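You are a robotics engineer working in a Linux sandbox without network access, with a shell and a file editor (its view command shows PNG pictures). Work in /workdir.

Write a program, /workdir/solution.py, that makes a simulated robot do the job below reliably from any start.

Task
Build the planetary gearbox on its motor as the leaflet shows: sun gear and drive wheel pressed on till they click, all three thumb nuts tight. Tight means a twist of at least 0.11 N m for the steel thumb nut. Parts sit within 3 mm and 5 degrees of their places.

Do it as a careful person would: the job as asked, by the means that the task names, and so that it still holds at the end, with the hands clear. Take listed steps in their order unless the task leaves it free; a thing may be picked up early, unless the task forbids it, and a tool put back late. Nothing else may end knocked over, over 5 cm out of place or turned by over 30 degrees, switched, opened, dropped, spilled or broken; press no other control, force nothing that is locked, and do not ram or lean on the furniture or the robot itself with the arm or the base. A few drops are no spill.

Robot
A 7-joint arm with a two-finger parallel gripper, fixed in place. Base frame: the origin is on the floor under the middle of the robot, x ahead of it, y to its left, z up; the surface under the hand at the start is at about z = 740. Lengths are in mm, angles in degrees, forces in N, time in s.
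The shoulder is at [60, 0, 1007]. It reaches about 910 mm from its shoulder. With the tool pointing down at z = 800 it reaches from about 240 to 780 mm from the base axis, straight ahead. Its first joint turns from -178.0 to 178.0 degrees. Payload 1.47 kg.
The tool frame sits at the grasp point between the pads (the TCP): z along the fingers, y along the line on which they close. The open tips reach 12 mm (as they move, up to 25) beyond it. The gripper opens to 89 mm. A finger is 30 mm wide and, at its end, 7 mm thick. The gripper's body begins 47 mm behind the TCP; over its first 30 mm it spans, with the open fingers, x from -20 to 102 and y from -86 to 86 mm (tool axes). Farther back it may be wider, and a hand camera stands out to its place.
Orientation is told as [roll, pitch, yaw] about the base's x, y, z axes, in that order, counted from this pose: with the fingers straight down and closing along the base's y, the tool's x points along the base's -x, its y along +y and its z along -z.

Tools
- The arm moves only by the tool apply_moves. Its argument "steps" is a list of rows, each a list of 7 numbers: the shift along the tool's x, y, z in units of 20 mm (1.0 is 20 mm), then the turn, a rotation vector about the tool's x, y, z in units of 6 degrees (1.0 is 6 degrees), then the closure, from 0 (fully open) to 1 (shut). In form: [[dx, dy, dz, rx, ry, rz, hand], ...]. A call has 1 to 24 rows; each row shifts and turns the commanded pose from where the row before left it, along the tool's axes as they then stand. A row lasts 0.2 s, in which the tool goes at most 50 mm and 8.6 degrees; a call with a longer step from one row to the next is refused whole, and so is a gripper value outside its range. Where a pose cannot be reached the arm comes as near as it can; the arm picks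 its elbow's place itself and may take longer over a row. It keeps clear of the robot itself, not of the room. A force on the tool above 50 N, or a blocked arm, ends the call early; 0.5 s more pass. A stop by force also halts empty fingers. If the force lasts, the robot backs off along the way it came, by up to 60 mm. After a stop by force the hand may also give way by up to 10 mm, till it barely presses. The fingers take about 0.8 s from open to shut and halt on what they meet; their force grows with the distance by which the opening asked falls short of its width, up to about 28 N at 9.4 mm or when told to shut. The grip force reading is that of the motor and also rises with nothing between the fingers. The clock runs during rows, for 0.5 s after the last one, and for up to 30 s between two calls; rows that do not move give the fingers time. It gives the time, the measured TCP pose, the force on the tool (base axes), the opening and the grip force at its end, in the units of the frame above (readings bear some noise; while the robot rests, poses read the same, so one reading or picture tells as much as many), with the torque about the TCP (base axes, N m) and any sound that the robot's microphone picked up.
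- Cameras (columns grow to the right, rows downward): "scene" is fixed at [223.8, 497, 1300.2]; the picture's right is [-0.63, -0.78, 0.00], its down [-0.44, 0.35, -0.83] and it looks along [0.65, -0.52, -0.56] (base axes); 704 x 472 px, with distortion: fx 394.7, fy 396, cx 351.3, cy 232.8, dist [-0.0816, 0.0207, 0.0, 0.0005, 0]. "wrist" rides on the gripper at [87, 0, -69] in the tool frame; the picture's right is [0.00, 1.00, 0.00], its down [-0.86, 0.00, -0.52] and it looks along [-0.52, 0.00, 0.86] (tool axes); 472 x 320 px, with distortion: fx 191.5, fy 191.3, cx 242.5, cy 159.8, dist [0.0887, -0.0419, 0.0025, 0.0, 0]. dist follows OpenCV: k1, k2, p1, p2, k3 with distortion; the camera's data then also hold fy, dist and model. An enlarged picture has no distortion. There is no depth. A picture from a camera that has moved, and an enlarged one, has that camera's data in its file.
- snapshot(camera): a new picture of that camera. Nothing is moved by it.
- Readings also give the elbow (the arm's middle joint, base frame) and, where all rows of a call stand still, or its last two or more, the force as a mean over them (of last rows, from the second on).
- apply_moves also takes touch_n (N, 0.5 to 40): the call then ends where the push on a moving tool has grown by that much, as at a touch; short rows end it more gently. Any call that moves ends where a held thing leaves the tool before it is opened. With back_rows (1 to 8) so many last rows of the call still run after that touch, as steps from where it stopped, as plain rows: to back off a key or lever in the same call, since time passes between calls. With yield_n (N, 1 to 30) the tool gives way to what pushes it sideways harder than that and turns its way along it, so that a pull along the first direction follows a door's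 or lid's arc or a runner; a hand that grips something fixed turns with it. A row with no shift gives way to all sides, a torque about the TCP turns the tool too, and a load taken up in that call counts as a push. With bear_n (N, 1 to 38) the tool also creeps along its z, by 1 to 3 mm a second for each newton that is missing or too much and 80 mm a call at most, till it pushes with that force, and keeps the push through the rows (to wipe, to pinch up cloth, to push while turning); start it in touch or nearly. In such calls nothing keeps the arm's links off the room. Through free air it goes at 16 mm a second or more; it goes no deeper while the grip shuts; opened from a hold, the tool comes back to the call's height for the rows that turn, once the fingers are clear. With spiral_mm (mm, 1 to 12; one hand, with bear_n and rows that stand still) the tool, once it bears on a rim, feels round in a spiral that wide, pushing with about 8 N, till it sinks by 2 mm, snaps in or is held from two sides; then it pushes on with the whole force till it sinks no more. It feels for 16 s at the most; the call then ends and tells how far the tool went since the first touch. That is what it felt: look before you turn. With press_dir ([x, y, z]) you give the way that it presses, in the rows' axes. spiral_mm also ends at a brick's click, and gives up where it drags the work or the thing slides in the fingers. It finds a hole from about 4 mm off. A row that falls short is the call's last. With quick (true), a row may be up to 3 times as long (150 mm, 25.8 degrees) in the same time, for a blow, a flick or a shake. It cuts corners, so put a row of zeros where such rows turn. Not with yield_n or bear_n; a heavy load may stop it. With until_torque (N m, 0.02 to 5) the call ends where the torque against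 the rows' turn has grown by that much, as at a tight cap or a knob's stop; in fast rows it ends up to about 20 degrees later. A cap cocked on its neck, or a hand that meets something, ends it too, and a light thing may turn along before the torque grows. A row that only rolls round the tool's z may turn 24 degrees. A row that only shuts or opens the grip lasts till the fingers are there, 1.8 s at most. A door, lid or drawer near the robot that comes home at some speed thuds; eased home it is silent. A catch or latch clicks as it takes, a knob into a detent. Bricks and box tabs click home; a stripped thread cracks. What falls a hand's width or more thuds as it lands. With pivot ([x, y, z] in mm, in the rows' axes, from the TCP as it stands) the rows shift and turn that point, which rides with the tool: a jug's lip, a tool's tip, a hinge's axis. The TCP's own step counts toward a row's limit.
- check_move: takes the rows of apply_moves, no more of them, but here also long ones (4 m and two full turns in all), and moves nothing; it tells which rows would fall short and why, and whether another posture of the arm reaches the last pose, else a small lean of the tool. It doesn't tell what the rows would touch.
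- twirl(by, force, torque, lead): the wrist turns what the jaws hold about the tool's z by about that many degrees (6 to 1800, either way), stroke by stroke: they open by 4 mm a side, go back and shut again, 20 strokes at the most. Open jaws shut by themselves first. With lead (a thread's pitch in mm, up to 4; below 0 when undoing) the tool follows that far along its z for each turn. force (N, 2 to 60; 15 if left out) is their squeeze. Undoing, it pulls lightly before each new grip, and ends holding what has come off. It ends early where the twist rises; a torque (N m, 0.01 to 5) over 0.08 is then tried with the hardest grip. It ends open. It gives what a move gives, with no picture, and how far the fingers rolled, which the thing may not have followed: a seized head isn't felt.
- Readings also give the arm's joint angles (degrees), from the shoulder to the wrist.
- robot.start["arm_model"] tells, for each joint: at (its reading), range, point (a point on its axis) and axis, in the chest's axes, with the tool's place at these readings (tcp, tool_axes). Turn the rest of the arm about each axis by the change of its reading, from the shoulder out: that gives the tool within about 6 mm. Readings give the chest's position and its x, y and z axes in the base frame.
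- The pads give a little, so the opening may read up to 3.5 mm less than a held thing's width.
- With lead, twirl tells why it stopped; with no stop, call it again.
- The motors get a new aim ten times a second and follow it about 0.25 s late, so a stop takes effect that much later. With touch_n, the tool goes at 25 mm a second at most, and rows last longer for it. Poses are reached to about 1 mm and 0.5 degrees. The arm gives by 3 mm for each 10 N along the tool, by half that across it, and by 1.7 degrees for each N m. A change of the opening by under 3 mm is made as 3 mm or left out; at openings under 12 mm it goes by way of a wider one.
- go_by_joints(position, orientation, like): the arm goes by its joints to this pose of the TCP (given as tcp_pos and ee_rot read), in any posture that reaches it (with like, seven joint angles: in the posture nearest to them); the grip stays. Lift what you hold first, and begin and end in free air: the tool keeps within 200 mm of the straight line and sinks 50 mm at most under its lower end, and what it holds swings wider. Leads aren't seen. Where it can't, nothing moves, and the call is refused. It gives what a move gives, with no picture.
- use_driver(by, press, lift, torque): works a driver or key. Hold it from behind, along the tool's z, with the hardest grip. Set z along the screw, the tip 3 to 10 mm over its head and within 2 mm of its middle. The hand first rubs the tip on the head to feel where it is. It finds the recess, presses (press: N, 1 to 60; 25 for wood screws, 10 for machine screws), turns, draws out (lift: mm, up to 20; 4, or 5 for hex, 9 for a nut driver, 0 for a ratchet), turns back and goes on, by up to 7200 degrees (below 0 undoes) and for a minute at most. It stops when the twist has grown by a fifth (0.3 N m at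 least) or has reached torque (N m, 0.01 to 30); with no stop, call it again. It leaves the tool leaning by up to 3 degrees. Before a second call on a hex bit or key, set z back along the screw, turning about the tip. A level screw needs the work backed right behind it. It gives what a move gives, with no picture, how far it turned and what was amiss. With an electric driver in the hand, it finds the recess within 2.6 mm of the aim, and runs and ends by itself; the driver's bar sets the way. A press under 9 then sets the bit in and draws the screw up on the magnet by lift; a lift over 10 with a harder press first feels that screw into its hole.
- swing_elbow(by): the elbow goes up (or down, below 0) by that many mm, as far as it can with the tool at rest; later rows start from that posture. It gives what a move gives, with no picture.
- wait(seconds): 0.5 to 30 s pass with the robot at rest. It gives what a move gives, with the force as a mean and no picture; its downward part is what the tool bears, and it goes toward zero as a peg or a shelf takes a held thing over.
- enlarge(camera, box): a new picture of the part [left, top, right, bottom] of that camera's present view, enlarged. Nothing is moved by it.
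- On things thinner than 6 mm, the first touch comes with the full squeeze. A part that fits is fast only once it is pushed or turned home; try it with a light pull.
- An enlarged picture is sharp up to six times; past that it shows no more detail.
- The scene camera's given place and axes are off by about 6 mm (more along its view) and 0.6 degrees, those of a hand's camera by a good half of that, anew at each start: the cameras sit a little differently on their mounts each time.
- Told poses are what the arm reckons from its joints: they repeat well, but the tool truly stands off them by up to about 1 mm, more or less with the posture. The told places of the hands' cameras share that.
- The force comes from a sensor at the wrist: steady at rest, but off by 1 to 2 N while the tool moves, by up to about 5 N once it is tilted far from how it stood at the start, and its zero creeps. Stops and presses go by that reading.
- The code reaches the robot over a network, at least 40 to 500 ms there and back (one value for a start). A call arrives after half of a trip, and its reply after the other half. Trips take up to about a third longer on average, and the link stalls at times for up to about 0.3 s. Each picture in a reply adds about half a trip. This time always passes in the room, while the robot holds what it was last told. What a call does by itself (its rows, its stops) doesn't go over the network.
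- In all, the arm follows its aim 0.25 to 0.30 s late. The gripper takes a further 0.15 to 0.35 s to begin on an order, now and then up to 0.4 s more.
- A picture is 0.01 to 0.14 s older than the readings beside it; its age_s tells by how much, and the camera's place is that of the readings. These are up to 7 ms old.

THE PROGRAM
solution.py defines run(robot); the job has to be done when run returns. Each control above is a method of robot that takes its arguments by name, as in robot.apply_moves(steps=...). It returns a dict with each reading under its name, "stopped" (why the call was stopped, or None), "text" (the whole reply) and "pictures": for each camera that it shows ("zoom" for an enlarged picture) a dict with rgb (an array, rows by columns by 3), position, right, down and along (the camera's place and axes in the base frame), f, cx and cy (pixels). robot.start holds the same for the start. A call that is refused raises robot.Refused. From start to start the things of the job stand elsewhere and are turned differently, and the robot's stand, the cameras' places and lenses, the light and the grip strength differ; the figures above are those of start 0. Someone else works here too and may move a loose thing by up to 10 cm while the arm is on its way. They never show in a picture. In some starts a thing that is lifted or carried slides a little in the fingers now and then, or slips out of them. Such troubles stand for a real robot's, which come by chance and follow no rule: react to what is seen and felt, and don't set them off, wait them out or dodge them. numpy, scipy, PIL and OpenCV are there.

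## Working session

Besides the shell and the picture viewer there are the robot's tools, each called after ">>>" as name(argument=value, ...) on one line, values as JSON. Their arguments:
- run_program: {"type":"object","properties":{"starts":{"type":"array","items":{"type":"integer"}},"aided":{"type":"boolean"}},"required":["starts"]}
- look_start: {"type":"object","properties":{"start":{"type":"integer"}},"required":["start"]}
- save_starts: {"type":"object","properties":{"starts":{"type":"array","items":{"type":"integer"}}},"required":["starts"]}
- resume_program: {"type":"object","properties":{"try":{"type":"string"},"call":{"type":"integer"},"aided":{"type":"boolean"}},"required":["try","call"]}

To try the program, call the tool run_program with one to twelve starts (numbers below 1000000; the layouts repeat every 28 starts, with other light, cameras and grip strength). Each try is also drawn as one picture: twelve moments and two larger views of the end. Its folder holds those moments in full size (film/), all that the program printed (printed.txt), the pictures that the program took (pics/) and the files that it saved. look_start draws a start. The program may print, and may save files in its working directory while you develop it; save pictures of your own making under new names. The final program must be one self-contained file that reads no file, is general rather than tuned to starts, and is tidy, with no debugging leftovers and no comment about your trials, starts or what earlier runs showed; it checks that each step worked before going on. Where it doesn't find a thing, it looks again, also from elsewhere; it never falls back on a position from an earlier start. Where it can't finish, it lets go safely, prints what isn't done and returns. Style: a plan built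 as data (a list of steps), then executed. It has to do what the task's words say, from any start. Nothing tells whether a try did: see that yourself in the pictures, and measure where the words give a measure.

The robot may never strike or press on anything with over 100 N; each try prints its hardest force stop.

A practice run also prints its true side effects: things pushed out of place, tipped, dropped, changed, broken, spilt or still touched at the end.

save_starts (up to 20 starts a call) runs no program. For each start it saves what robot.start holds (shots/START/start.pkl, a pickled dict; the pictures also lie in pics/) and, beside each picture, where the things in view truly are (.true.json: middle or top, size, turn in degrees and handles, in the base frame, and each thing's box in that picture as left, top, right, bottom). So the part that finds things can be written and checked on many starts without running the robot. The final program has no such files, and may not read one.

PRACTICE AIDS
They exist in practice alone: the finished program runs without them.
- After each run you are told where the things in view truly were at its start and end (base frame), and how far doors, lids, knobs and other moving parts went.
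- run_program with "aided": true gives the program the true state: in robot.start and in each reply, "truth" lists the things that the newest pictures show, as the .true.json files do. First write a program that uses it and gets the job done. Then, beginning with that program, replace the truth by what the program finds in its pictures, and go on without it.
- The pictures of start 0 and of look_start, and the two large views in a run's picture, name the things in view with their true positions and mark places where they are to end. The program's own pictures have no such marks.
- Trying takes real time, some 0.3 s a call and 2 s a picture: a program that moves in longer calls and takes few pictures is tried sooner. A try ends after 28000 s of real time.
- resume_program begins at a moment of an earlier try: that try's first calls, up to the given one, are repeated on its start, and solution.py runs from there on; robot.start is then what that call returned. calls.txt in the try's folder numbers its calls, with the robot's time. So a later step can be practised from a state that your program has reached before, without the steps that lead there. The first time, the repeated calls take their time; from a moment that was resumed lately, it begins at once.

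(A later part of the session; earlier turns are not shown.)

```bash
cd /workdir; cat src/c_vision.py src/d_arm.py
```

```text
# ------------------------------------------------------------------------------------------------ vision
EDGE_CONTRAST = 0.7

# The least and the most that a colour differs from the table's: brightness, red over green, green over blue.
PAINTS = {
    "orange": ((-1.2, 0.25, 0.0), (0.4, 1.0, 0.9)),
    "dark": ((-1.3, -0.3, -0.5), (-0.1, 0.05, -0.06)),
    "teal": ((-1.2, -1.1, -0.55), (0.3, -0.28, -0.08)),
    "red": ((-1.7, 0.3, -0.4), (0.0, 1.3, 0.2)),
    "black": ((-3.0, -0.3, -0.5), (-0.75, 0.15, 0.15)),
    "brass": ((-1.3, -0.1, 0.3), (0.9, 0.4, 1.6)),
    "white": ((-0.1, -0.25, -0.5), (1.2, 0.02, -0.06)),
    "steel": ((-1.0, -0.25, -0.5), (1.3, 0.04, -0.02)),
}


class View:
    """An enlarged picture with the pose of its camera."""

    def __init__(self, picture, camera):
        self.told, self.camera = camera_pose(picture), camera
        self.focal, self.centre = picture["f"], np.array([picture["cx"], picture["cy"]])
        self.image = np.sqrt(picture["rgb"].astype(np.float32))
        self.smooth = cv2.GaussianBlur(self.image, (0, 0), 0.8)
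        self.size = np.array(self.image.shape[1::-1])

    def project(self, points):
        """The pixels of points given in the camera's frame."""
        return self.focal * points[..., :2] / np.maximum(points[..., 2:], 1.0) + self.centre

    def pixels(self, points):
        return self.project(transform(inverse(self.camera), points))

    def corners(self):
        return np.array([[0, 0], [1, 0], [1, 1], [0, 1]]) * self.size

    def on_plane(self, pixels, z):
        """The points of a level plane that these pixels show; for rays near the horizon, points far out."""
        rays = np.column_stack([(pixels - self.centre) / self.focal, np.ones(len(pixels))]) @ self.camera[:3, :3].T
        return self.camera[:3, 3] + rays * (z - self.camera[2, 3]) / np.minimum(rays[:, 2:], -0.2)

    def shows(self, pixels, margin=2):
        return ((pixels > margin) & (pixels < self.size - 1 - margin)).all(-1)


def camera_pose(picture):
    matrix = np.eye(4)
    matrix[:3] = np.transpose([picture[key] for key in ("right", "down", "along", "position")])
    return matrix


def sample(image, pixels):
    pixels = pixels.astype(np.float32)
    return cv2.remap(image, pixels[..., 0], pixels[..., 1], cv2.INTER_LINEAR, borderMode=cv2.BORDER_REPLICATE)


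class TopView:
    """Pictures from one camera place, laid flat on a level plane, where level circles show as circles."""

    def __init__(self, views, low, high, z, grain):
        self.eye, self.low, self.z, self.grain = views[0].camera[:3, 3], np.array(low, float), z, grain
        self.size = np.ceil((np.array(high) - low) / grain).astype(int)
        self.image = np.zeros((*self.size[::-1], 3), np.float32)
        tensor = np.zeros_like(self.image)
        for view in views:
            corners = (view.on_plane(view.corners(), z)[:, :2] - self.low) / grain
            first, last = np.clip([corners.min(0), corners.max(0)], 0, self.size).astype(int)
            if min(last - first) < 4:
                continue
            plane = np.array([[grain, 0, low[0] + grain * first[0]], [0, grain, low[1] + grain * first[1]], [0, 0, z],
                              [0, 0, 1]])
            lens = np.array([[view.focal, 0, view.centre[0]], [0, view.focal, view.centre[1]], [0, 0, 1]])
            excess = grain * view.focal / (self.eye[2] - z)
            source = cv2.GaussianBlur(view.smooth, (0, 0), 0.4 * excess) if excess > 1.5 else view.smooth
            flat = cv2.warpPerspective(source, lens @ inverse(view.camera)[:3] @ plane, tuple(last - first),
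                                       flags=cv2.INTER_LINEAR | cv2.WARP_INVERSE_MAP, borderValue=(-1e3,) * 3)
            inside = cv2.erode(flat[..., 0], np.ones((5, 5)))[..., None] >= 0
            dx, dy = (cv2.Sobel(flat, -1, *order, scale=1 / 8) for order in ((1, 0), (0, 1)))
            xx, yy, xy = (np.einsum("ijk,ijk->ij", *pair) for pair in ((dx, dx), (dy, dy), (dx, dy)))
            window = np.s_[first[1]:last[1], first[0]:last[0]]
            np.copyto(tensor[window], np.dstack([xx - yy, 2 * xy, xx + yy]), where=inside)
            np.copyto(self.image[window], flat, where=inside)
        strengths = tensor[::3, ::3, 2]
        floor = 0.03 + (8 * np.percentile(strengths[strengths > 0], 30) if strengths.any() else 0)
        self.lines = [cv2.GaussianBlur(tensor[..., k] / (tensor[..., 2] + floor), (0, 0), 0.7) for k in (0, 1)]

    def scale(self, z):
        return (self.eye[2] - self.z) / (self.eye[2] - z)

    def cells(self, points):
        """Where points show in this view."""
        return (self.eye[:2] + (points[..., :2] - self.eye[:2]) * self.scale(points[..., 2:]) - self.low) / self.grain

    def circle_fit(self, radius, z):
        """For each cell, how well a circle at height z over it runs along edges."""
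        scale = self.scale(z)
        radius = radius * scale / self.grain
        x, y = np.meshgrid(*[np.arange(-int(radius) - 2, int(radius) + 3)] * 2)
        weight = np.maximum(0, 1 - np.abs(np.hypot(x, y) - radius))
        fit = sum(cv2.filter2D(lines, -1, weight * part(2 * np.arctan2(y, x)) / weight.sum())
                  for lines, part in zip(self.lines, (np.cos, np.sin)))
        mapping = np.column_stack([scale * np.eye(2), self.cells(np.array([*self.low, z]))])
        return cv2.warpAffine(fit, mapping, tuple(self.size), flags=cv2.INTER_LINEAR | cv2.WARP_INVERSE_MAP)

    def candidates(self, shape, z, count):
        """The places where the circles of a shape standing at height z fit best, as (score, position)."""
        fit = np.mean([self.circle_fit(radius, z + rise) for radius, rise in shape.rims], 0)
        rows, columns = np.nonzero((fit >= cv2.dilate(fit, np.ones((7, 7)))) & (fit > 0.12))
        best = np.argsort(-fit[rows, columns])[:count]
        return [(fit[rows[k], columns[k]], np.array([*(self.low + self.grain * np.array([columns[k], rows[k]])), z]))
                for k in best]

    def best_yaw(self, shape, position):
        """The yaw at which the outlines of a shape at this position run along edges best, and how well."""
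        if not shape.period:
            return 0.0, 0.0
        edges = np.vstack(shape.outlines)
        yaws = np.arange(0, shape.period, 1.0)
        turn = np.exp(1j * np.radians(yaws))[:, None]
        flat, along = (edges[:, 0] + 1j * edges[:, 1]) * turn, (edges[:, 3] + 1j * edges[:, 4]) * turn
        cells = self.cells(np.dstack([flat.real, flat.imag, edges[:, 2] + 0 * flat.real]) + position)
        fit = -(sample(self.lines[0], cells) * (along ** 2).real + sample(self.lines[1], cells) * (along ** 2).imag).mean(1)
        return yaws[fit.argmax()], fit.max()

    def colour(self, position, radius, z):
        """The median colour on a circle, as logarithms of red, green and blue."""
        colours = sample(self.image, self.cells(arc(radius, z)[None, :, :3] + position))[0]
        colours = colours[colours[:, 0] > 0]
        return 2 * np.log(np.median(colours, 0) + 1) if len(colours) else np.zeros(3)

    def tint(self, shape, position):
        """The colour of a shape's top against the table round it: brightness, red over green, green over blue."""
        table = self.colour(np.array([*position[:2], self.z]), shape.radius + 14, 0)
        red, green, blue = self.colour(position, *shape.paint[1:]) - table
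        return np.array([green, red - green, green - blue])


@dataclass
class Sight:
    """A shape in a picture.  `place` gives its pose in the camera's frame from the numbers that are sought."""
    view: View
    shape: Shape
    place: callable
    blockers: list = field(default_factory=list)    # (shape, pose in the base frame) of what may hide it

    def match(self, numbers, width):
        """The visible edge points, each with the picture's edge within `width` of it and that edge's strength."""
        view, frame = self.view, self.place(numbers)
        eye = inverse(frame)[:3, 3]
        edges = self.shape.edges(eye)
        points = transform(frame, edges[:, :3])
        visible = view.shows(view.project(points), 4) & ~self.shape.hides(edges[:, :3], eye)
        for blocker, where in self.blockers:
            into = inverse(where) @ view.camera
            visible &= ~blocker.hides(transform(into, points), into[:3, 3])
        edges, points = edges[visible], points[visible]
        if len(edges) == 0:
            return np.zeros((0, 3)), np.zeros((0, 2)), np.zeros((0, 2)), np.zeros(0), np.zeros(0)
        pixels = view.project(points)
        along = view.project(points + 0.01 * edges[:, 3:] @ frame[:3, :3].T) - pixels
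        along /= np.linalg.norm(along, axis=1, keepdims=True) + 1e-12
        across = along[:, ::-1] * (1, -1)
        sharpness = view.focal / points[:, 2]
        reach = max(1.5, width * np.median(sharpness))
        offsets = np.arange(-np.ceil(reach) - 1.5, np.ceil(reach) + 1.6, 0.5)
        probes = pixels[:, None] + across[:, None] * offsets[:, None]
        profile = sum(sample(view.smooth, probes + k * along[:, None]) for k in (-1.2, 0, 1.2)) / 3
        slope = np.linalg.norm(profile[:, 4:] - profile[:, :-4], axis=2)
        before, here, after = slope[:, :-2], slope[:, 1:-1], slope[:, 2:]
        merit = np.where((here >= before) & (here > after), np.sqrt(here), 0) * np.exp(-(offsets[3:-3] / reach) ** 2)
        pick = np.arange(len(edges)), merit.argmax(1)
        bend = np.minimum(before[pick] - 2 * here[pick] + after[pick], -1e-6)
        offset = offsets[3:-3][pick[1]] + np.clip(0.25 * (before[pick] - after[pick]) / bend, -0.5, 0.5)
        strength = np.clip(here[pick] / EDGE_CONTRAST - 0.4, 0, 1) * (merit[pick] > 0)
        return edges[:, :3], pixels + across * offset[:, None], across, strength, sharpness

    def misfit(self, numbers, match):
        """By how many mm each edge point misses its edge in the picture."""
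        points, found, across, _, sharpness = match
        return ((self.view.project(transform(self.place(numbers), points)) - found) * across).sum(1) / sharpness

    def quality(self, numbers):
        """The share of the visible outline that lies on edges of the picture."""
        match = self.match(numbers, 0.4)
        close = np.abs(self.misfit(numbers, match)) < 0.15 + 0.5 / match[4]
        return (close * np.sqrt(match[3])).sum() / max(len(close), 30)


def refine(sights, numbers, spreads, widths=(1.2, 0.7, 0.4, 0.3, 0.3)):
    """The numbers for which the shapes' edges lie on those of the pictures; `spreads` hold them near their start."""
    start = numbers = np.array(numbers, float)
    stiffness = np.diag(1 / np.array(spreads, float) ** 2)
    for width in widths:
        matches = [sight.match(numbers, width) for sight in sights]
        strength = np.concatenate([match[3] for match in matches])

        def misfits(values):
            return np.concatenate([sight.misfit(values, match) for sight, match in zip(sights, matches)])

        error = misfits(numbers)
        slopes = np.transpose([misfits(numbers + 0.01 * unit) - error for unit in np.eye(len(numbers))]) / 0.01
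        change = np.zeros(len(numbers))
        for _ in range(6):
            weight = strength / (1 + ((error + slopes @ change) / (0.4 * width)) ** 2) / 0.3 ** 2
            change = -np.linalg.solve(slopes.T * weight @ slopes + stiffness,
                                      slopes.T * weight @ error + stiffness @ (numbers - start))
        numbers = numbers + change
    return numbers


@dataclass(eq=False)
class Found:
    shape: Shape
    pose: np.ndarray
    quality: float = 1.0
    view: View = None


def fit(view, shape, guess, blockers=(), shift=(3, 3, 0.01), turn=(0.01, 0.01, 5), axes=0.0, **options):
    """The pose of a shape near the guess.

    `shift` and `turn` tell how far off the guess may be, in its own axes turned by the yaw `axes`.
    """
    before, after, into = guess @ upright(yaw=axes), upright(yaw=-axes), inverse(view.camera)
    sight = Sight(view, shape, lambda numbers: into @ before @ pose(numbers[:3], numbers[3:]) @ after, list(blockers))
    numbers = refine([sight], np.zeros(6), [*shift, *turn[:2], turn[2] if shape.period else 0.01], **options)
    return Found(shape, view.camera @ sight.place(numbers), sight.quality(numbers), view)


def search(view, shape, position, reach, blockers=(), slack=0.01, on_table=False):
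    """The upright shape that fits best within `reach` of a position, or None; its height may be off by `slack`."""
    position = np.array(position, float)
    eye = view.camera[:3, 3]
    lift = shape.height * np.linalg.norm(position[:2] - eye[:2]) / (eye[2] - position[2] - shape.height)
    half = reach + 1.4 * shape.radius + 16 + lift
    grain = max(0.2, 0.15 * slack, half / 260, 0.9 * np.linalg.norm(eye - position) / view.focal)
    top = TopView([view], position[:2] - half, position[:2] + half, position[2], grain)
    options = []
    for _, place in top.candidates(shape, position[2], 12):
        if np.linalg.norm(place - position) <= reach and len(options) < 3 and (
                not on_table or painted(shape, top.tint(shape, place))):
            options.append(fit(view, shape, upright(place, top.best_yaw(shape, place)[0]), blockers, (3, 3, slack)))
    return max(options, key=lambda found: found.quality, default=None)


def painted(shape, tint):
    low, high = PAINTS[shape.paint[0]]
    return bool(np.all((tint > low) & (tint < high)))


class Camera:
    """The wrist camera.

    The pose that it is told to have is `told_mount` on the tool, moved by `offset` along the base's axes.
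    `correction` leads from there to its true pose.
    """

    def __init__(self, robot, arm):
        self.robot, self.arm = robot, arm
        self.lens = robot.start["pictures"]["wrist"]
        self.told_mount = inverse(arm.pose) @ camera_pose(self.lens)
        self.offset, self.correction = np.zeros(3), np.eye(4)

    @property
    def mount(self):
        return self.told_mount @ self.correction

    def tool_at(self, told):
        """The tool's pose at a picture, which tells it more finely than the readings do."""
        return shifted(told, -self.offset) @ inverse(self.told_mount)

    def match_readings(self, tools, tolds):
        """Brings the told poses into line with the tool's readings, from pairs of them at several headings."""
        terms = np.vstack([np.hstack([tool[:3, :3], np.eye(3)[:, :2]]) for tool in tools])
        gaps = np.concatenate([told[:3, 3] - tool[:3, 3] for tool, told in zip(tools, tolds)])
        solution = np.linalg.lstsq(terms, gaps, rcond=None)[0]
        turn = np.mean([turn_of(inverse(tool) @ told) for tool, told in zip(tools, tolds)], 0)
        self.told_mount, self.offset = pose(solution[:3], turn), np.append(solution[3:], 0)

    def fingers(self, view):
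        """The gripper, as something that hides things in a picture just taken."""
        return Hand(self.arm.opening), self.tool_at(view.told)

    def enlarge(self, box):
        picture = self.robot.enlarge(camera="wrist", box=[int(round(side)) for side in box])["pictures"]["zoom"]
        return View(picture, self.tool_at(camera_pose(picture)) @ self.mount)

    def aim_at(self, centre, radius):
        """An enlarged picture of a ball round a point."""
        lens = self.lens
        corners = np.array([polar(radius, angle) for angle in range(0, 360, 30)])
        points = transform(inverse(self.arm.pose @ self.mount), centre) + corners
        flat = points[:, :2] / np.maximum(points[:, 2:], 1.0)
        square = np.minimum((flat ** 2).sum(1, keepdims=True), 2.0)
        pixels = lens["f"] * flat * (1 + lens["dist"][0] * square + lens["dist"][1] * square ** 2) + (lens["cx"], lens["cy"])
        size = np.array(lens["rgb"].shape[1::-1])
        half = np.minimum(np.maximum(np.ptp(pixels, axis=0) / 2, size / 12), size / 2)
        middle = np.clip((pixels.min(0) + pixels.max(0)) / 2, half, size - half)
        return self.enlarge([*(middle - half), *(middle + half)])

    def tiles(self):
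        """Enlarged pictures of all that shows above the open fingers."""
        height, width = self.lens["rgb"].shape[:2]
        return [self.enlarge([left * width, top * height, (left + 0.315) * width, (top + 0.325) * height])
                for top in (0, 0.31) for left in (0.055, 0.35, 0.645)]


# --------------------------------------------------------------------------------------------------- arm

WRIST_LIMIT = 158.0
ZERO_TURN = pose(turn=(0, 180, 0))


class Arm:
    """Moves the tool and keeps the latest readings."""

    def __init__(self, robot):
        self.robot = robot
        self.reading = robot.start
        self.aim = self.pose
        self.closure = 0.0
        self.shoulder = np.array([60.0, 0.0, 1007.0])

    @property
    def pose(self):
        turn = Rotation.from_euler("xyz", self.reading["ee_rot"], degrees=True).as_rotvec(degrees=True)
        return pose(self.reading["tcp_pos"], turn) @ ZERO_TURN

    @property
    def force(self):
        return np.array(self.reading.get("mean force", self.reading["ft_force"]))

    @property
    def opening(self):
        return self.reading["gripper_width"]

    def azimuth(self, position):
        return bearing(position[:2] - self.shoulder[:2])

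    def wrist_turn(self, tool):
        """The heading counted from straight outward, which is about what the last joint has to turn."""
        return wrap(yaw_of(tool) - self.azimuth(tool[:3, 3]))

    def spare_reach(self, tool):
        """How far the arm is from being stretched out or folded up at this pose."""
        x, y, z = transform(inverse(tool), self.shoulder)
        span = np.hypot(np.hypot(x, y) - 76.0, z + 247.0)
        return min(648.8 - span, span - 170.0)

    def take(self, reading, aim=None):
        """Notes a reply.  Without `aim`, the commanded pose is taken to be the measured one."""
        self.reading = reading
        self.aim = self.pose if aim is None else aim
        return reading["stopped"]

    def follow(self, path, rest=0, **options):
        """Runs through the poses, one row each; tells why it was stopped, if it was."""
        path = list(path) + [path[-1] if path else self.aim] * rest
        for first in range(0, len(path), 24):
            rows, last = [], self.aim
            for target in path[first:first + 24]:
                step = inverse(last) @ target
                rows.append([*map(float, step[:3, 3] / 20), *map(float, turn_of(step) / 6), self.closure])
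                last = target
            reading = self.robot.apply_moves(steps=rows, **options)
            if self.take(reading, None if reading["stopped"] else last):
                return reading["stopped"]
        return None

    def line(self, target, step=30.0, turn=7.0, start=None):
        """The poses of a straight way to the target."""
        start = self.aim if start is None else start
        shift, rotation = target[:3, 3] - start[:3, 3], turn_of(target @ inverse(start))
        count = int(max(1, np.ceil(np.linalg.norm(shift) / step), np.ceil(np.linalg.norm(rotation) / turn)))
        spin = pose(turn=turn_of(start))
        return [pose(start[:3, 3] + shift * k / count, rotation * k / count) @ spin for k in range(1, count + 1)]

    def swing(self, target, start=None):
        """The poses of a way round the shoulder on which the wrist stays within its range."""
        def coordinates(tool):
            position = tool[:3, 3]
            return np.array([np.linalg.norm(position[:2] - self.shoulder[:2]), self.azimuth(position), position[2],
                             self.wrist_turn(tool), tilt_of(tool)])

        first, last = coordinates(self.aim if start is None else start), coordinates(target)
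        radius, azimuth, height, wrist, tilt = change = last - first
        length = np.linalg.norm([radius, np.radians(azimuth) * max(first[0], last[0]), height])
        count = int(max(1, np.ceil(length / 42), np.ceil(np.hypot(azimuth + wrist, tilt) / 8)))
        path = []
        for k in range(1, count):
            radius, azimuth, height, wrist, tilt = first + change * k / count
            path.append(tool_pose(polar(radius, azimuth, height) + self.shoulder * (1, 1, 0), azimuth + wrist, tilt))
        return path + [target]

    def travel(self, target, height):
        """Goes up to a height, across and down to the target, and comes to rest."""
        start, end = (raised(tool, max(0.0, height - tool[2, 3])) for tool in (self.aim, target))
        if apart(start, end) < 3 and np.linalg.norm(turn_of(inverse(start) @ end)) < 6:
            path = self.line(target)
        else:
            path = self.line(start) + [start] + self.swing(end, start) + [end] + self.line(target, start=end)
        if self.follow(path, rest=1):
            raise Trouble("the arm was stopped on its way: " + self.reading["stopped"])

    def unwind(self, target):
        """Goes by the joints to the target, with the elbow upright."""
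        like = [self.azimuth(target[:3, 3]), 10, 0, 100, 0, 70, -self.wrist_turn(target)]
        angles = Rotation.from_matrix((target @ ZERO_TURN)[:3, :3]).as_euler("xyz", degrees=True)
        reading = self.robot.go_by_joints(position=target[:3, 3].tolist(), orientation=angles.tolist(),
                                          like=[float(angle) for angle in like])
        self.take(reading, None if reading["stopped"] else target)

    def set_opening(self, opening):
        """Sets the opening that the next rows ask for."""
        self.closure = float(np.clip(1 - opening / FULL_OPENING, 0, 1))

    def grip(self, opening, rest=0):
        self.set_opening(opening)
        return self.follow([], rest=1 + rest)
```

```bash
cd /workdir; cat src/e_bench.py src/f_plan.py src/g_build.py
```

```text
# ------------------------------------------------------------------------------------- what is on the table

TABLE_GUESS = 740.0
PLATE_HEIGHT = 47.8
SHAFT_HEIGHT = 15.0
TRAVEL_HEIGHT = 185.0
GOOD_FIT = 0.5
LEAFLET_LEAN = 25.0


class Bench:
    """Finds the motor and the loose parts, and knows where there is room."""

    def __init__(self, arm, camera):
        self.arm, self.camera = arm, camera
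        self.table = TABLE_GUESS
        self.things = []        # the motor and the loose parts
        self.built = []         # the parts that are on the motor
        self.places = []        # all places where a thing has lain

    @property
    def motor(self):
        return self.of_kind(MOTOR)[0]

    def of_kind(self, shape):
        return sorted((thing for thing in self.things if thing.shape is shape), key=lambda thing: -thing.quality)

    def travel(self, target):
        self.arm.travel(target, self.table + TRAVEL_HEIGHT)

    def stations(self, azimuth):
        """Two poses for the tool that together show the table in one direction, near and far."""
        foot = self.arm.shoulder * (1, 1, 0)
        return [tool_pose(foot + polar(radius, azimuth, self.table + 260), azimuth, tilt)
                for radius, tilt in ((480, 0), (550, 31))]

    def survey(self, wanted, azimuth):
        """Looks over the table, from one direction outward, till all shapes in the list are found."""
        def missing():
            return any(len(self.of_kind(shape)) < sum(other is shape for other in wanted) for shape in KINDS)

        ahead = [azimuth + 38 * k for k in sorted(range(-2, 3), key=lambda k: abs(azimuth + 38 * k) + 100 * abs(k))]
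        self.arm.grip(FULL_OPENING)
        while ahead and missing():
            stations = self.stations(ahead.pop(0))
            for station in stations[::-1] if tilt_of(self.arm.aim) > 15 else stations:
                if missing():
                    self.travel(station)
                    self.look_round([shape for shape in KINDS if any(other is shape for other in wanted)])
            if self.of_kind(MOTOR):
                ahead.sort(key=lambda direction: abs(direction - self.arm.azimuth(self.motor.pose[:3, 3])))

    def look_round(self, kinds):
        """Notes the things of these kinds that show from where the arm stands."""
        views = self.camera.tiles()
        corners = np.vstack([view.on_plane(view.corners(), self.table) for view in views])[:, :2]
        eye = views[0].camera[:2, 3]
        top = TopView(views, np.maximum(corners.min(0), eye - 450), np.minimum(corners.max(0), eye + 450), self.table, 0.75)
        leads = []
        for shape in kinds:
            for score, place in top.candidates(shape, self.table + PLATE_HEIGHT * (shape is MOTOR), 25):
                if shape.period == 120 and shape.radius > 30:
                    score = min(score, 1.5 * top.best_yaw(shape, place)[1])
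                if score > 0.35 and painted(shape, top.tint(shape, place)):
                    leads.append((shape, place, score))
        pictures = []
        for shape, place, _ in sorted(leads, key=lambda lead: (-lead[0].radius // 15, -lead[2])):
            if any(self.overlap(thing, shape, place) and (thing.shape is shape or thing.shape.radius > 2 * shape.radius)
                   for thing in self.things):
                continue
            near = [view for where, view in pictures if np.linalg.norm(where - place) < 5]
            if not near:
                near = [self.camera.aim_at(place + (0, 0, shape.height / 2), shape.radius + 22)]
                pictures.append((place, near[0]))
            found = search(near[0], shape, place, 5, slack=4, on_table=True)
            if found and found.quality > GOOD_FIT:
                self.note(found)

    @staticmethod
    def overlap(thing, shape, place):
        return np.linalg.norm(thing.pose[:2, 3] - place[:2]) < 0.65 * (thing.shape.radius + shape.radius)

    def note(self, found):
        """Keeps a find, unless something else fits better at its place."""
        rivals = [thing for thing in self.things if self.overlap(thing, found.shape, found.pose[:3, 3])]
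        if all(thing.quality < found.quality for thing in rivals):
            self.things = [thing for thing in self.things if thing not in rivals] + [found]
            self.places.append(found.pose[:2, 3])

    def calibrate(self):
        """Finds how the camera truly sits on the hand, from views of the motor from several sides."""
        arm, camera, motor = self.arm, self.camera, self.motor
        centre = motor.pose[:3, 3]
        outward = arm.azimuth(centre)
        motor.pose = turned_near(motor.pose, outward, 120)
        finds, tools, tolds = [], [], []
        for turn, back in ((0, 80), (-120, 0), (120, 0), (0, 0)):
            station = tool_pose(centre + polar(-back, outward, 80), outward + turn)
            arm.travel(station, station[2, 3] if finds else self.table + TRAVEL_HEIGHT)
            view = camera.aim_at(centre + (0, 0, 18), 58)
            tools.append(arm.pose)
            tolds.append(view.told)
            found = search(view, MOTOR, centre, 20, slack=4)
            if found:
                found = fit(view, MOTOR, turned_near(found.pose, outward, 120), shift=(3, 3, 5), turn=(1, 1, 3))
            if found and found.quality > GOOD_FIT:
                finds.append(found)
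        if len(finds) < 3:
            raise Trouble("the motor did not show well enough to calibrate the camera")

        def placer(view):
            return lambda n: inverse(view.told @ pose(n[:3], n[3:6])) @ motor.pose @ upright(n[6:9], n[9])

        marks = np.array([polar(STUD_CIRCLE, angle, z) for angle in THIRDS for z in (0, 43)])
        spreads = np.array([4, 4, 4, 0.5, 0.5, 0.5, 20, 20, 20, 10])

        def misfits(numbers):
            return np.concatenate([(seen.view.project(transform(placer(seen.view)(numbers), marks))
                                    - seen.view.pixels(transform(seen.pose, marks))).ravel() for seen in finds]
                                  + [numbers / spreads])

        numbers = least_squares(misfits, np.zeros(10)).x
        numbers = refine([Sight(seen.view, MOTOR, placer(seen.view)) for seen in finds], numbers, spreads, (0.7, 0.4, 0.3, 0.3))
        camera.correction = pose(numbers[:3], numbers[3:6])
        camera.match_readings(tools, tolds)
        motor.pose = shifted(motor.pose @ upright(numbers[6:9], numbers[9]), -camera.offset)
        self.feel_height()

    def feel_height(self):
        """Touches the motor's shaft, since views from all round leave the camera's height open."""
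        arm, camera, motor = self.arm, self.camera, self.motor
        heading = arm.azimuth(motor.pose[:3, 3])
        touching = tool_pose(motor.pose[:3, 3] + polar(3.5, heading + 90, SHAFT_HEIGHT + tip_length(0)), heading)
        arm.grip(0)
        if arm.follow(arm.line(raised(touching, 18)), touch_n=4) or not arm.follow(
                arm.line(raised(touching, -16), step=1.5), touch_n=3):
            raise Trouble("the motor's shaft is not where it shows")
        error = arm.pose[2, 3] - touching[2, 3]
        arm.follow(arm.line(raised(arm.aim, 60)))
        camera.correction = inverse(camera.told_mount) @ pose((0, 0, -error)) @ camera.mount
        motor.pose = raised(motor.pose, error)
        self.table = motor.pose[2, 3] - PLATE_HEIGHT
        for thing in self.things:
            if thing is not motor:
                seen_at = thing.view.pixels(thing.pose[None, :3, 3])
                thing.view.camera = camera.tool_at(thing.view.told) @ camera.mount
                thing.pose = upright(thing.view.on_plane(seen_at, self.table)[0], yaw_of(thing.pose))

    def clearance(self, tool, hand, things):
        """How far the hand at this pose stays from these things.  Heights are known better, and count fourfold."""
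        skin = transform(tool, hand.skin)
        columns = np.array([[*transform(thing.pose, (x, y, top)), radius] for thing in things if apart(thing.pose, tool) < 190
                            for x, y, _, radius, _, top in thing.shape.solids]).reshape(-1, 4)
        skin = skin[skin[:, 2] < columns[:, 2].max(initial=0) + 10]
        beside = np.hypot(skin[:, :1] - columns[:, 0], skin[:, 1:2] - columns[:, 1]) - columns[:, 3]
        return np.maximum(beside, 4 * (skin[:, 2:] - columns[:, 2])).min(initial=10.0)

    def leaflet_clearance(self, tool, hand, part):
        """The same for a leaflet that leans back from just behind the part, or from well behind the motor."""
        into = inverse(self.motor.pose)
        foot = max(transform(into, part.pose[:3, 3])[0] + part.shape.radius + 30, 150)
        skin = transform(into @ tool, hand.skin)
        return (foot + (skin[:, 2] + PLATE_HEIGHT) * np.tan(np.radians(LEAFLET_LEAN)) - skin[:, 0]).min()

    def free_spot(self, near):
        """A roomy place within easy reach, among the places where things have lain."""
        places = np.array(self.places)
        spots = np.vstack([(share * places[:, None] + (1 - share) * places).reshape(-1, 2) for share in (0.25, 0.5)])
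        room = np.min([np.linalg.norm(spots - thing.pose[:2, 3], axis=1) - thing.shape.radius * (1.7 if thing.shape is MOTOR else 1)
                       for thing in self.things], 0)
        radius = np.linalg.norm(spots - self.arm.shoulder[:2], axis=1)
        merit = np.minimum(room, 75) - np.maximum(0, np.abs(radius - 540) - 110) - 0.02 * np.linalg.norm(spots - near[:2], axis=1)
        return np.array([*spots[merit.argmax()], self.table])


# -------------------------------------------------------------------------------------------------- the plan

@dataclass
class Grip:
    """How a part is held while it is put in."""
    width: float            # of the part between the pads
    tips: float             # the height of the finger tips over its underside
    shift: float = 0.0      # where its axis lies along the tool's x
    turns: tuple = (0.0,)   # the tool's headings that will do, in the part's frame


@dataclass
class Step:
    shape: Shape
    grip: Grip
    guide: Shape            # what is measured to find the seat
    seat: np.ndarray        # the part's place, round the guide's axis and over the motor's plate
    entry: float            # the height over the seat at which it meets what it goes on
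    finish: str = "settle"


ALL_ROUND = tuple(range(0, 360, 15))
PLAN = [
    Step(CARRIER, Grip(39.6, 0.8, -6, (0, -8, 8)), MOTOR, upright(), 4),
    Step(SUN, Grip(17.4, 2.0, -11.5), MOTOR, upright((0, 0, 4.5)), 10.5, "press"),
    *[Step(PLANET, Grip(11.5, 11.5, 0, tuple(range(0, 30, 5))), CARRIER, upright(polar(PIN_CIRCLE, angle, 4.5), 15), 23)
      for angle in THIRDS],
    Step(RING, Grip(54.7, 16.0, -9.5), MOTOR, upright(), 43.2),
    Step(OUTPUT, Grip(7.9, 23.0, 0, tuple(range(0, 120, 15))), CARRIER, upright((0, 0, 22.5)), 5),
    Step(COVER, Grip(29.5, 6.5, 0, tuple(range(0, 120, 15))), RING, upright((0, 0, 28.8)), 21),
    Step(BEARING, Grip(22.0, 2.0, 0, ALL_ROUND), COVER, upright((0, 0, 41.4)), 17),
    *[Step(NUT, Grip(16.7, 9.8, 0, ALL_ROUND), COVER, upright(polar(STUD_CIRCLE, angle, 33.9)), 9.3, "screw")
      for angle in THIRDS],
    Step(WHEEL, Grip(19.9, 8.0, 0, ALL_ROUND), COVER, upright((0, 0, 46)), 12.3, "press"),
]


# ---------------------------------------------------------------------------------------------- the builder

PICK_HOVER = 45.0
SEAT_HOVER = 25.0
APPROACH_SLACK = 10.0
RELEASE_SLACK = 5.0
LEAST_CLEARANCE = 1.0
LEAST_SPARE_REACH = 9.0


@dataclass
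class Grasp:
    """A way to hold a part; `direct` tells that the part can be put in that way."""
    grip: Grip
    turn: float
    tilt: float = 0.0
    direct: bool = True

    def tool(self, part):
        """The tool's pose for a part at this pose.  Tilted fingers hold it with their lower, rounded corner."""
        corner = (CORNER_RADIUS - 15 if self.tilt else self.grip.shift, 0, tip_length(self.grip.width) - CORNER_RADIUS)
        return part @ tool_pose((0, 0, self.grip.tips + CORNER_RADIUS), self.turn, self.tilt) @ pose(np.negative(corner))


def symmetries(shape):
    return np.arange(0, 360, shape.period or 360)


class Builder:
    def __init__(self, robot):
        self.robot = robot
        self.arm = Arm(robot)
        self.camera = Camera(robot, self.arm)
        self.bench = Bench(self.arm, self.camera)
        self.held = None        # the part in the hand, with its pose in the tool's frame

    def prepare(self, plan):
        arm, bench = self.arm, self.bench
        azimuth = arm.azimuth(arm.pose[:3, 3])
        azimuth -= 20 * np.sign(azimuth)
        arm.unwind(bench.stations(azimuth)[0])
        bench.survey([MOTOR] + [step.shape for step in plan], azimuth)
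        if not bench.of_kind(MOTOR):
            raise Trouble("the motor was not found")
        bench.calibrate()

    # ------------------------------------------------------------------------------------- choosing grasps

    def in_range(self, tool):
        above = raised(tool, self.bench.table + TRAVEL_HEIGHT - tool[2, 3])
        return (abs(self.arm.wrist_turn(tool)) < WRIST_LIMIT
                and min(self.arm.spare_reach(tool), self.arm.spare_reach(above)) > LEAST_SPARE_REACH)

    def pick_room(self, grasp, part):
        """The clearance of the hand as it takes a part from the table."""
        bench, tool = self.bench, grasp.tool(part.pose)
        if not self.in_range(tool):
            return -np.inf
        wide, narrow = hand_at(grasp.grip.width + APPROACH_SLACK), hand_at(grasp.grip.width + 3)
        others = [thing for thing in bench.things if thing is not part] + bench.built
        own = min(bench.clearance(tool, hand, [part]) for hand in (wide, narrow))
        room = min(bench.clearance(tool, wide, others) - 2, bench.leaflet_clearance(tool, wide, part))
        return room if own > 0.9 else min(room, own - 1)

    def seat_room(self, step, tool):
        """The clearance of the hand as it puts a part in and lets go."""
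        if not self.in_range(tool):
            return -np.inf
        return min(self.bench.clearance(tool, hand_at(step.grip.width + slack), [self.bench.motor] + self.bench.built)
                   for slack in (0, RELEASE_SLACK))

    def merit(self, room, tool):
        return min(room, 6.0) - (self.arm.wrist_turn(tool) / 110) ** 2 - 100 * (room < LEAST_CLEARANCE)

    def seat_of(self, step, guide=None):
        motor = self.bench.motor.pose
        guide = motor if guide is None else guide
        return upright((*guide[:2, 3], motor[2, 3]), yaw_of(guide)) @ step.seat

    def best_seating(self, step, holding):
        """Of the equal ways to seat a part, the best as (merit, yaw); `holding` is the tool's pose in the part's frame."""
        tools = [(self.seat_of(step) @ upright(yaw=yaw) @ holding, yaw) for yaw in np.arange(0, 360, step.shape.period or 15)]
        return max((self.merit(self.seat_room(step, tool), tool), yaw) for tool, yaw in tools)

    def choose_grasp(self, step, part):
        """The best grasp in which the part can be put in; else one in which it can be moved to a better place."""
        options = []
        for turn in step.grip.turns:
            seating = self.best_seating(step, Grasp(step.grip, turn).tool(np.eye(4)))[0] if step.shape.period else 0
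            for yaw in symmetries(step.shape):
                grasp = Grasp(step.grip, turn + yaw)
                options.append((min(seating, 0) + self.merit(self.pick_room(grasp, part), grasp.tool(part.pose)), grasp))
        merit, grasp = max(options, key=lambda option: option[0])
        if merit > -50:
            return grasp
        grips = [replace(step.grip, shift=0.0)] + [replace(step.grip, tips=step.shape.height - 7)] * (step.shape is RING)
        for tilt in (0, 12, 20, 28, 35, 42, 48):
            grasps = [Grasp(grip, turn, tilt, False) for grip in grips for turn in range(0, 360, 5)]
            options = [(self.merit(self.pick_room(grasp, part), grasp.tool(part.pose)), grasp) for grasp in grasps]
            merit, grasp = max(options, key=lambda option: option[0])
            if merit > -50:
                return grasp
        raise Trouble(f"the {part.shape.name} lies where the hand cannot take it")

    # ------------------------------------------------------------------------------------------ fetching

    def next_part(self, shape, azimuth):
        """The loose part of this kind that is known best; it is looked for if none is known."""
        for offset in (0, 19, -10):
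            if not self.bench.of_kind(shape):
                self.bench.survey([shape], azimuth + offset)
        if not self.bench.of_kind(shape):
            raise Trouble(f"no {shape.name} was found")
        return self.bench.of_kind(shape)[0]

    def fetch(self, step):
        """Takes the step's part from the table, so that it can be put in."""
        arm, bench, camera = self.arm, self.bench, self.camera
        azimuth = arm.azimuth(bench.motor.pose[:3, 3])
        for _ in range(10):
            part = self.next_part(step.shape, azimuth)
            place = part.pose[:3, 3] * (1, 1, 0) + (0, 0, bench.table)
            azimuth, part.pose = arm.azimuth(place), upright(place, yaw_of(part.pose))
            grasp = self.choose_grasp(step, part)
            arm.set_opening(grasp.grip.width + APPROACH_SLACK)
            bench.travel(raised(grasp.tool(part.pose), PICK_HOVER))
            view = camera.aim_at(place + (0, 0, part.shape.height / 2), part.shape.radius + 14)
            arm.aim = camera.tool_at(view.told)
            seen = search(view, part.shape, place, 10, [camera.fingers(view)])
            if not seen or seen.quality < GOOD_FIT:
                bench.things.remove(part)
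                continue
            expected, part.pose = part.pose, turned_near(seen.pose, yaw_of(part.pose), part.shape.period)
            if apart(expected, part.pose) > 4 or self.pick_room(grasp, part) < 0 or not self.take(part, grasp):
                continue
            if grasp.direct:
                return
            self.set_down(grasp)
        raise Trouble(f"the {step.shape.name} could not be taken")

    def take(self, part, grasp):
        """Goes down to the part and grips it; tells whether that worked."""
        arm, tool = self.arm, grasp.tool(part.pose)
        arm.follow(arm.line(raised(tool, part.shape.height - grasp.grip.tips + 6)))
        arm.follow(arm.line(raised(tool, 2), step=4) + arm.line(tool, step=1, start=raised(tool, 2)), touch_n=4)
        if arm.pose[2, 3] < tool[2, 3] + 1.5:
            arm.grip(0, rest=1)
            if abs(arm.opening - grasp.grip.width + 1) < 3:
                self.bench.things.remove(part)
                self.held = Found(part.shape, inverse(arm.pose) @ part.pose)
                self.look_at_held()
                arm.follow(arm.line(raised(arm.aim, 10), step=5))
                return True
            arm.grip(grasp.grip.width + APPROACH_SLACK)
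        arm.follow(arm.line(raised(tool, PICK_HOVER)))
        return False

    def look_at_held(self):
        """Measures how the part sits between the pads."""
        held, camera = self.held, self.camera
        view = camera.aim_at(transform(self.arm.pose @ held.pose, (0, 0, held.shape.height / 2)), held.shape.radius + 8)
        tool = camera.tool_at(view.told)
        guess = tool @ held.pose
        seen = fit(view, held.shape, guess, [camera.fingers(view)], (2, 1, 0.02), (0.02, 0.02, 5), yaw_of(tool) - yaw_of(guess))
        held.pose, held.quality = inverse(tool) @ seen.pose, seen.quality

    def set_down(self, grasp):
        """Puts the held part on a free place of the table."""
        arm, bench, held = self.arm, self.bench, self.held
        spot = bench.free_spot(arm.pose[:3, 3])
        parts = [Found(held.shape, upright(spot, yaw)) for yaw in range(0, 360, 10)]
        part = max(parts, key=lambda part: self.merit(self.pick_room(grasp, part), grasp.tool(part.pose)))
        tool = part.pose @ inverse(held.pose)
        bench.travel(raised(tool, PICK_HOVER))
        arm.follow(arm.line(raised(tool, 4), step=5) + arm.line(raised(tool, -3), step=1, start=raised(tool, 4)), touch_n=3)
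        self.let_go(grasp.grip.width + APPROACH_SLACK, PICK_HOVER)
        bench.things.append(part)

    def let_go(self, opening, rise):
        self.arm.grip(opening, rest=1)
        self.held = None
        self.arm.follow(self.arm.line(raised(self.arm.aim, rise), step=12), rest=1)
        self.arm.aim = self.arm.pose

    # ---------------------------------------------------------------------------------------- putting in

    def blockers(self, view, but=None):
        things = [self.bench.motor] + self.bench.built
        held = [(self.held.shape, self.camera.tool_at(view.told) @ self.held.pose)] if self.held else []
        return [self.camera.fingers(view)] + held + [(thing.shape, thing.pose) for thing in things if thing is not but]

    def measure(self, thing, **options):
        """Where the motor or a part on it shows now."""
        view = self.camera.aim_at(transform(thing.pose, (0, 0, thing.shape.height / 2)), min(thing.shape.radius + 8, 54))
        return fit(view, thing.shape, thing.pose, self.blockers(view, thing), **options)

    def put_in(self, step):
        arm, bench = self.arm, self.bench
        guide = next(thing for thing in [bench.motor] + bench.built if thing.shape is step.guide)
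        spin = upright(yaw=self.best_seating(step, inverse(self.held.pose))[1])
        tool = self.seat_of(step, guide.pose) @ spin @ inverse(self.held.pose)
        bench.travel(raised(tool, max(step.entry + SEAT_HOVER, 50)))
        self.look_at_held()
        seen = self.measure(guide)
        arm.aim = self.camera.tool_at(seen.view.told)
        seat = self.seat_of(step, seen.pose) @ spin
        tool = seat @ inverse(self.held.pose)
        arm.follow(arm.line(raised(tool, step.entry + 4), step=10), rest=1)
        return seat, tool


@cache
def hand_at(opening):
    return Hand(opening)
```

```bash
cd /workdir; cat hook.py t3.py t8.py build.sh; ls runs; ls runs/009_start0 | head -30; cat runs/009_start0/solution.py 2>/dev/null | head -80
```

```text
"""Dev-only logging around gb."""
import gb, pickle, time, json, numpy as np, cv2, sys, os
from gb import *
LOG=[];N=[0];T0=time.time()
def f1(a,n=1): return '['+' '.join(f'{x:.{n}f}' for x in np.ravel(a))+']'
STD=('stopped','text','clock','tcp_pos','ee_rot','ft_force','wrist_torque','gripper_width','grasp_force','joint angles','elbow',"joints allow a turn about the tool's z of",'chest position','chest axes','truth','pictures','mean force')
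class Spy:
    def __init__(s,robot): s.r=robot;s.start=robot.start;s.Refused=robot.Refused;s.n=0;s.truth=None;s.log=open('log.txt','w',buffering=1)
    def __getattr__(s,name):
        def call(**kw):
            s.n+=1
            try: r=getattr(s.r,name)(**kw)
            except s.r.Refused as e: say(f'#{s.n} {name} REFUSED {e}');raise
            if r.get('truth'): s.truth=r['truth']
            if 'tcp_pos' in r:
                k={a:b for a,b in kw.items() if a not in('steps','position','orientation','like')}
                ex={a:b for a,b in r.items() if a not in STD and not a.startswith('stopped')}
                say(f"#{s.n} t{r['clock']:.0f} {name.replace('apply_moves','mv')}{len(kw.get('steps',[])) or ''} {k or ''} P{f1(r['tcp_pos'])} R{f1(r['ee_rot'])} F{f1(r.get('mean force',r['ft_force']))} T{f1(r['wrist_torque'],2)} w{r['gripper_width']} g{r['grasp_force']} {'STOP '+r['stopped'].replace('the force on the tool changed by as much as was asked','touch').split('; the commanded')[0].replace('stopped in ','') if r['stopped'] else ''} {ex or ''}")
            elif name=='check_move': say(f"#{s.n} check {r['text']}")
            return r
        return call
SPY=[None]
def say(*a): print(*a,file=SPY[0].log if SPY[0] else sys.stdout)
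def overlay(view,shape,where,blockers=(),k=1,im=None):
    if im is None: im=cv2.resize((view.image**2).round().astype(np.uint8),None,fx=k,fy=k,interpolation=cv2.INTER_CUBIC)
    s=Sight(view,shape,lambda n:inverse(view.camera)@where,list(blockers));m=s.match(None,0.4)
    ok=(np.abs(s.misfit(None,m))<0.15+0.5/m[4])&(m[3]>0.1)
    for u,o in zip(view.pixels(transform(where,m[0])),ok):
        cv2.circle(im,tuple(int(round(((v+.5)*k-.5)*16)) for v in u),9,(0,255,0) if o else (255,0,255),-1,cv2.LINE_AA,4)
    return im
def spy(robot,pictures=True):
    s=SPY[0]=Spy(robot);os.makedirs('v',exist_ok=True)
    enl=Camera.enlarge
    def enlarge(self,box):
        v=enl(self,box);v.id=s.n
        if pictures: pickle.dump(dict(rgb=(v.image**2).round().astype(np.uint8),told=v.told,camera=v.camera,f=v.focal,c=v.centre,tool=self.tool_at(v.told),aim=self.arm.aim,w=self.arm.opening),open(f'v/{s.n:04d}.pkl','wb'))
        return v
    Camera.enlarge=enlarge
    fit0=gb.fit;search0=gb.search;depth=[0]
    def report(tag,views,shape,r,blockers,guess=None):
        if r is None: say(f'   {tag} {shape.name} v{[v.id for v in views]} none');return
        say(f'   {tag} {shape.name} v{[v.id for v in views]} {f1(r.pose[:3,3],2)} yaw {yaw_of(r.pose):.1f} lean {lean_of(r.pose):.1f} q {r.quality:.2f}'+('' if guess is None else f' d{f1(r.pose[:3,3]-guess[:3,3],2)} {wrap(yaw_of(r.pose)-yaw_of(guess)):.1f}'))
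        LOG.append(dict(tag=tag,ids=[v.id for v in views],shape=shape.name,pose=r.pose,q=r.quality,blockers=[(b.name if isinstance(b,Shape) else b.opening,w) for b,w in blockers]))
        pickle.dump(LOG,open('fits.pkl','wb'))
    def fit(view,shape,guess,blockers=(),*a,**k):
        r=fit0(view,shape,guess,blockers,*a,**k)
        if not depth[0]: report('fit',[view],shape,r,blockers,guess)
        return r
    def search(view,shape,position,reach,blockers=(),*a,**k):
        depth[0]+=1
        try: r=search0(view,shape,position,reach,blockers,*a,**k)
        finally: depth[0]-=1
        report('search',[view],shape,r,blockers);return r
    gb.fit=fit;gb.search=search
    return s
def loadview(run,i):
    d=pickle.load(open(f'{run}/v/{i:04d}.pkl','rb'))
    t=d['told'];v=View(dict(rgb=d['rgb'],f=d['f'],cx=d['c'][0],cy=d['c'][1],right=t[:3,0],down=t[:3,1],along=t[:3,2],position=t[:3,3]),d['camera'])
    v.camera=d['camera'];v.id=i;v.tool=d['tool'];v.w=d['w'];return v
def layout(start):
    th={}
    for s in (start%28,):
        for c in['scene','wrist']:
            for t in json.load(open(f'/workdir/shots/{s}/pics/000_{c}.true.json'))['things']: th[(t['name'],tuple(t['centre']))]=t
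    return list(th.values())

def checkpoint(B,k):
    r=B.robot;B.robot=B.arm.robot=B.camera.robot=None
    for t in B.bench.things+B.bench.built: t.view=None
    if B.held: B.held.view=None
    rd=B.arm.reading;B.arm.reading={a:b for a,b in rd.items() if a!='pictures'};B.camera.lens=dict(B.camera.lens)
    pickle.dump(B,open(f'ck_{k}.pkl','wb'));B.robot=B.arm.robot=B.camera.robot=r
    say(f'=== CHECKPOINT {k} after call {r.n}')
def restore(robot,path,n=0):
    B=pickle.load(open(path,'rb'));B.robot=B.arm.robot=B.camera.robot=robot;robot.n=n
    return B
import sys,pickle,numpy as np
from hook import *
from mont import mont
run=sys.argv[1]; k=float(sys.argv[2]); ids=[int(a) for a in sys.argv[3:]]
F=pickle.load(open(run+'/fits.pkl','rb'));S={s.name:s for s in KINDS}
ims=[];lab=[]
for i in ids:
    fs=[f for f in F if f['ids']==[abs(i)]]
    v=loadview(run,abs(i))
    if fs and i>0:
        f=max(fs,key=lambda f:f['q'])
        bl=[(S[b] if isinstance(b,str) else Hand(b),w) for b,w in f['blockers']]
        ims.append(overlay(v,S.get(f['shape']) or getattr(gb,'GEARS'),f['pose'],bl,k=k));lab.append(f"{i} {f['shape']} {f['q']:.2f}")
    else:
        ims.append(cv2.resize((v.image**2).astype(np.uint8),None,fx=k,fy=k,interpolation=cv2.INTER_CUBIC));lab.append(str(i))
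mont(ims,'tmp/o.png',cols=3 if k<1.3 else 2,labels=lab)
# offline feasibility of grasps over all layouts
import pickle,time,sys
from hook import *
NAMES={s.name:s for s in KINDS};NAMES['filament drive wheel']=WHEEL
class R: pass
rng=np.random.default_rng(0)
MOT={0:(597,101),11:(697,47),20:(695,-50),17:(646,102),16:(596,0),3:(695,-50),7:(647,50),26:(596,0),4:(596,150),1:(596,100),15:(149,-546)}
for s in MOT:
    r=R();r.start=pickle.load(open(f'shots/{s}/start.pkl','rb'))
    B=Builder(r);b=B.bench
    b.things=[Found(MOTOR,upright((*MOT[s],787.8),-90 if s==15 else 0))]
    for t in layout(s):
        if t['name'] in NAMES: b.things.append(Found(NAMES[t['name']],upright((*t['centre'][:2],740),rng.uniform(0,360) if NAMES[t['name']].period else 0)))
    b.places=[t.pose[:2,3] for t in b.things];out=[];t0=time.time()
    for st in PLAN:
        if not b.of_kind(st.shape): continue
        p=b.of_kind(st.shape)[0]
        try:
            g=B.choose_grasp(st,p)
            m,y=B.best_seating(st,Grasp(st.grip,g.turn if g.direct else st.grip.turns[0]).tool(np.eye(4)))
            tool=B.seat_of(st)@upright(yaw=y)@Grasp(st.grip,g.turn if g.direct else st.grip.turns[0]).tool(np.eye(4))
            out.append(f"{st.shape.name[-9:]}:{'' if g.direct else 'RELAY%d '%g.tilt}{B.pick_room(g,p):.0f}/{B.seat_room(st,tool):.1f}")
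        except Trouble as e: out.append(f'{st.shape.name} FAIL r{np.hypot(p.pose[0,3]-60,p.pose[1,3]):.0f}')
        b.things.remove(p);b.built.append(Found(st.shape,B.seat_of(st)))
    print(s,'%.1fs'%(time.time()-t0),' | '.join(out))
#!/bin/bash
cd /workdir; cat src/[a-z]_*.py > gb.py
003_start0
004_start0
005_start0
006_start108
006_start11
006_start22
006_start47
007_start0
007_start110
007_start15
007_start20
007_start29
007_start60
008_start0
008_start60
009_start0
009_start29
009_start60
010_start0
calls.txt
ck_0.pkl
ck_1.pkl
ck_10.pkl
ck_11.pkl
ck_12.pkl
ck_13.pkl
ck_2.pkl
ck_3.pkl
ck_4.pkl
ck_5.pkl
ck_6.pkl
ck_7.pkl
ck_8.pkl
ck_9.pkl
film
film.png
fits.pkl
log.txt
pics
printed.txt
solution.py
v
import sys; sys.path.insert(0,'/workdir')
import gb,hook
from gb import *
from hook import say,f1
def run(robot):
    robot=hook.spy(robot)
    B=Builder(robot);arm=B.arm;b=B.bench;cam=B.camera
    B.prepare(PLAN)
    for t in b.things: say('THING',t.shape.name,f1(t.pose[:3,3]),'%.2f'%t.quality)
    say('table',b.table)
    for k,st in enumerate(PLAN):
        hook.checkpoint(B,k)
        for _ in range(3):
            try:
                B.fetch(st);say('HELD',f1(B.held.pose[:3,3],2))
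                seat,tool=B.put_in(st);say('HELD',f1(B.held.pose[:3,3],2))
                break
            except Trouble as e:
                print('TROUBLE',st.shape.name,e);B.held=None;robot.snapshot(camera='scene');robot.snapshot(camera='wrist')
        v=cam.aim_at(seat[:3,3],30)
        say('xy err',f1(arm.pose[:2,3]-tool[:2,3],2),f1(cam.tool_at(v.told)[:2,3]-tool[:2,3],2))
        arm.follow(arm.line(raised(tool,-3*(st.shape is not BEARING)),step=1.5),touch_n=5)
        gap=arm.pose[2,3]-tool[2,3];say('GAP',st.shape.name,'%.2f'%gap);print(st.shape.name,'%.1f'%gap,end='; ')
        if st.finish=='press':
            arm.follow([],rest=12,bear_n=22)
            say('GAP',st.shape.name,'%.2f'%(arm.pose[2,3]-tool[2,3]))
            arm.follow([],rest=2)
        elif st.finish=='screw':
            for _ in range(5):
                r=robot.twirl(by=1800,force=20,torque=0.16,lead=1.0);arm.take(r);say(r['text'].split('elbow')[1])
                say('GAP',st.shape.name,'%.2f'%(arm.pose[2,3]-tool[2,3]))
                if 'twist' in r['text'].replace('wrist_torque',''): break
        elif gap>2:
            arm.follow([],rest=6,bear_n=8,spiral_mm=2.5)
            say('GAP',st.shape.name,'%.2f'%(arm.pose[2,3]-tool[2,3]))
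            arm.follow(arm.line(raised(arm.pose,-3+tool[2,3]-arm.pose[2,3]),step=1.5),touch_n=5)
            say('GAP',st.shape.name,'%.2f'%(arm.pose[2,3]-tool[2,3]))
        B.let_go(st.grip.width+RELEASE_SLACK+3*(st.finish=='screw'),45)
        p=Found(st.shape,seat);b.built.append(p)
        arm.grip(60)
        B.measure(p,shift=(0.3,0.3,3),widths=(2,1.2,.7,.4,.3,.3))
    hook.checkpoint(B,13)
```

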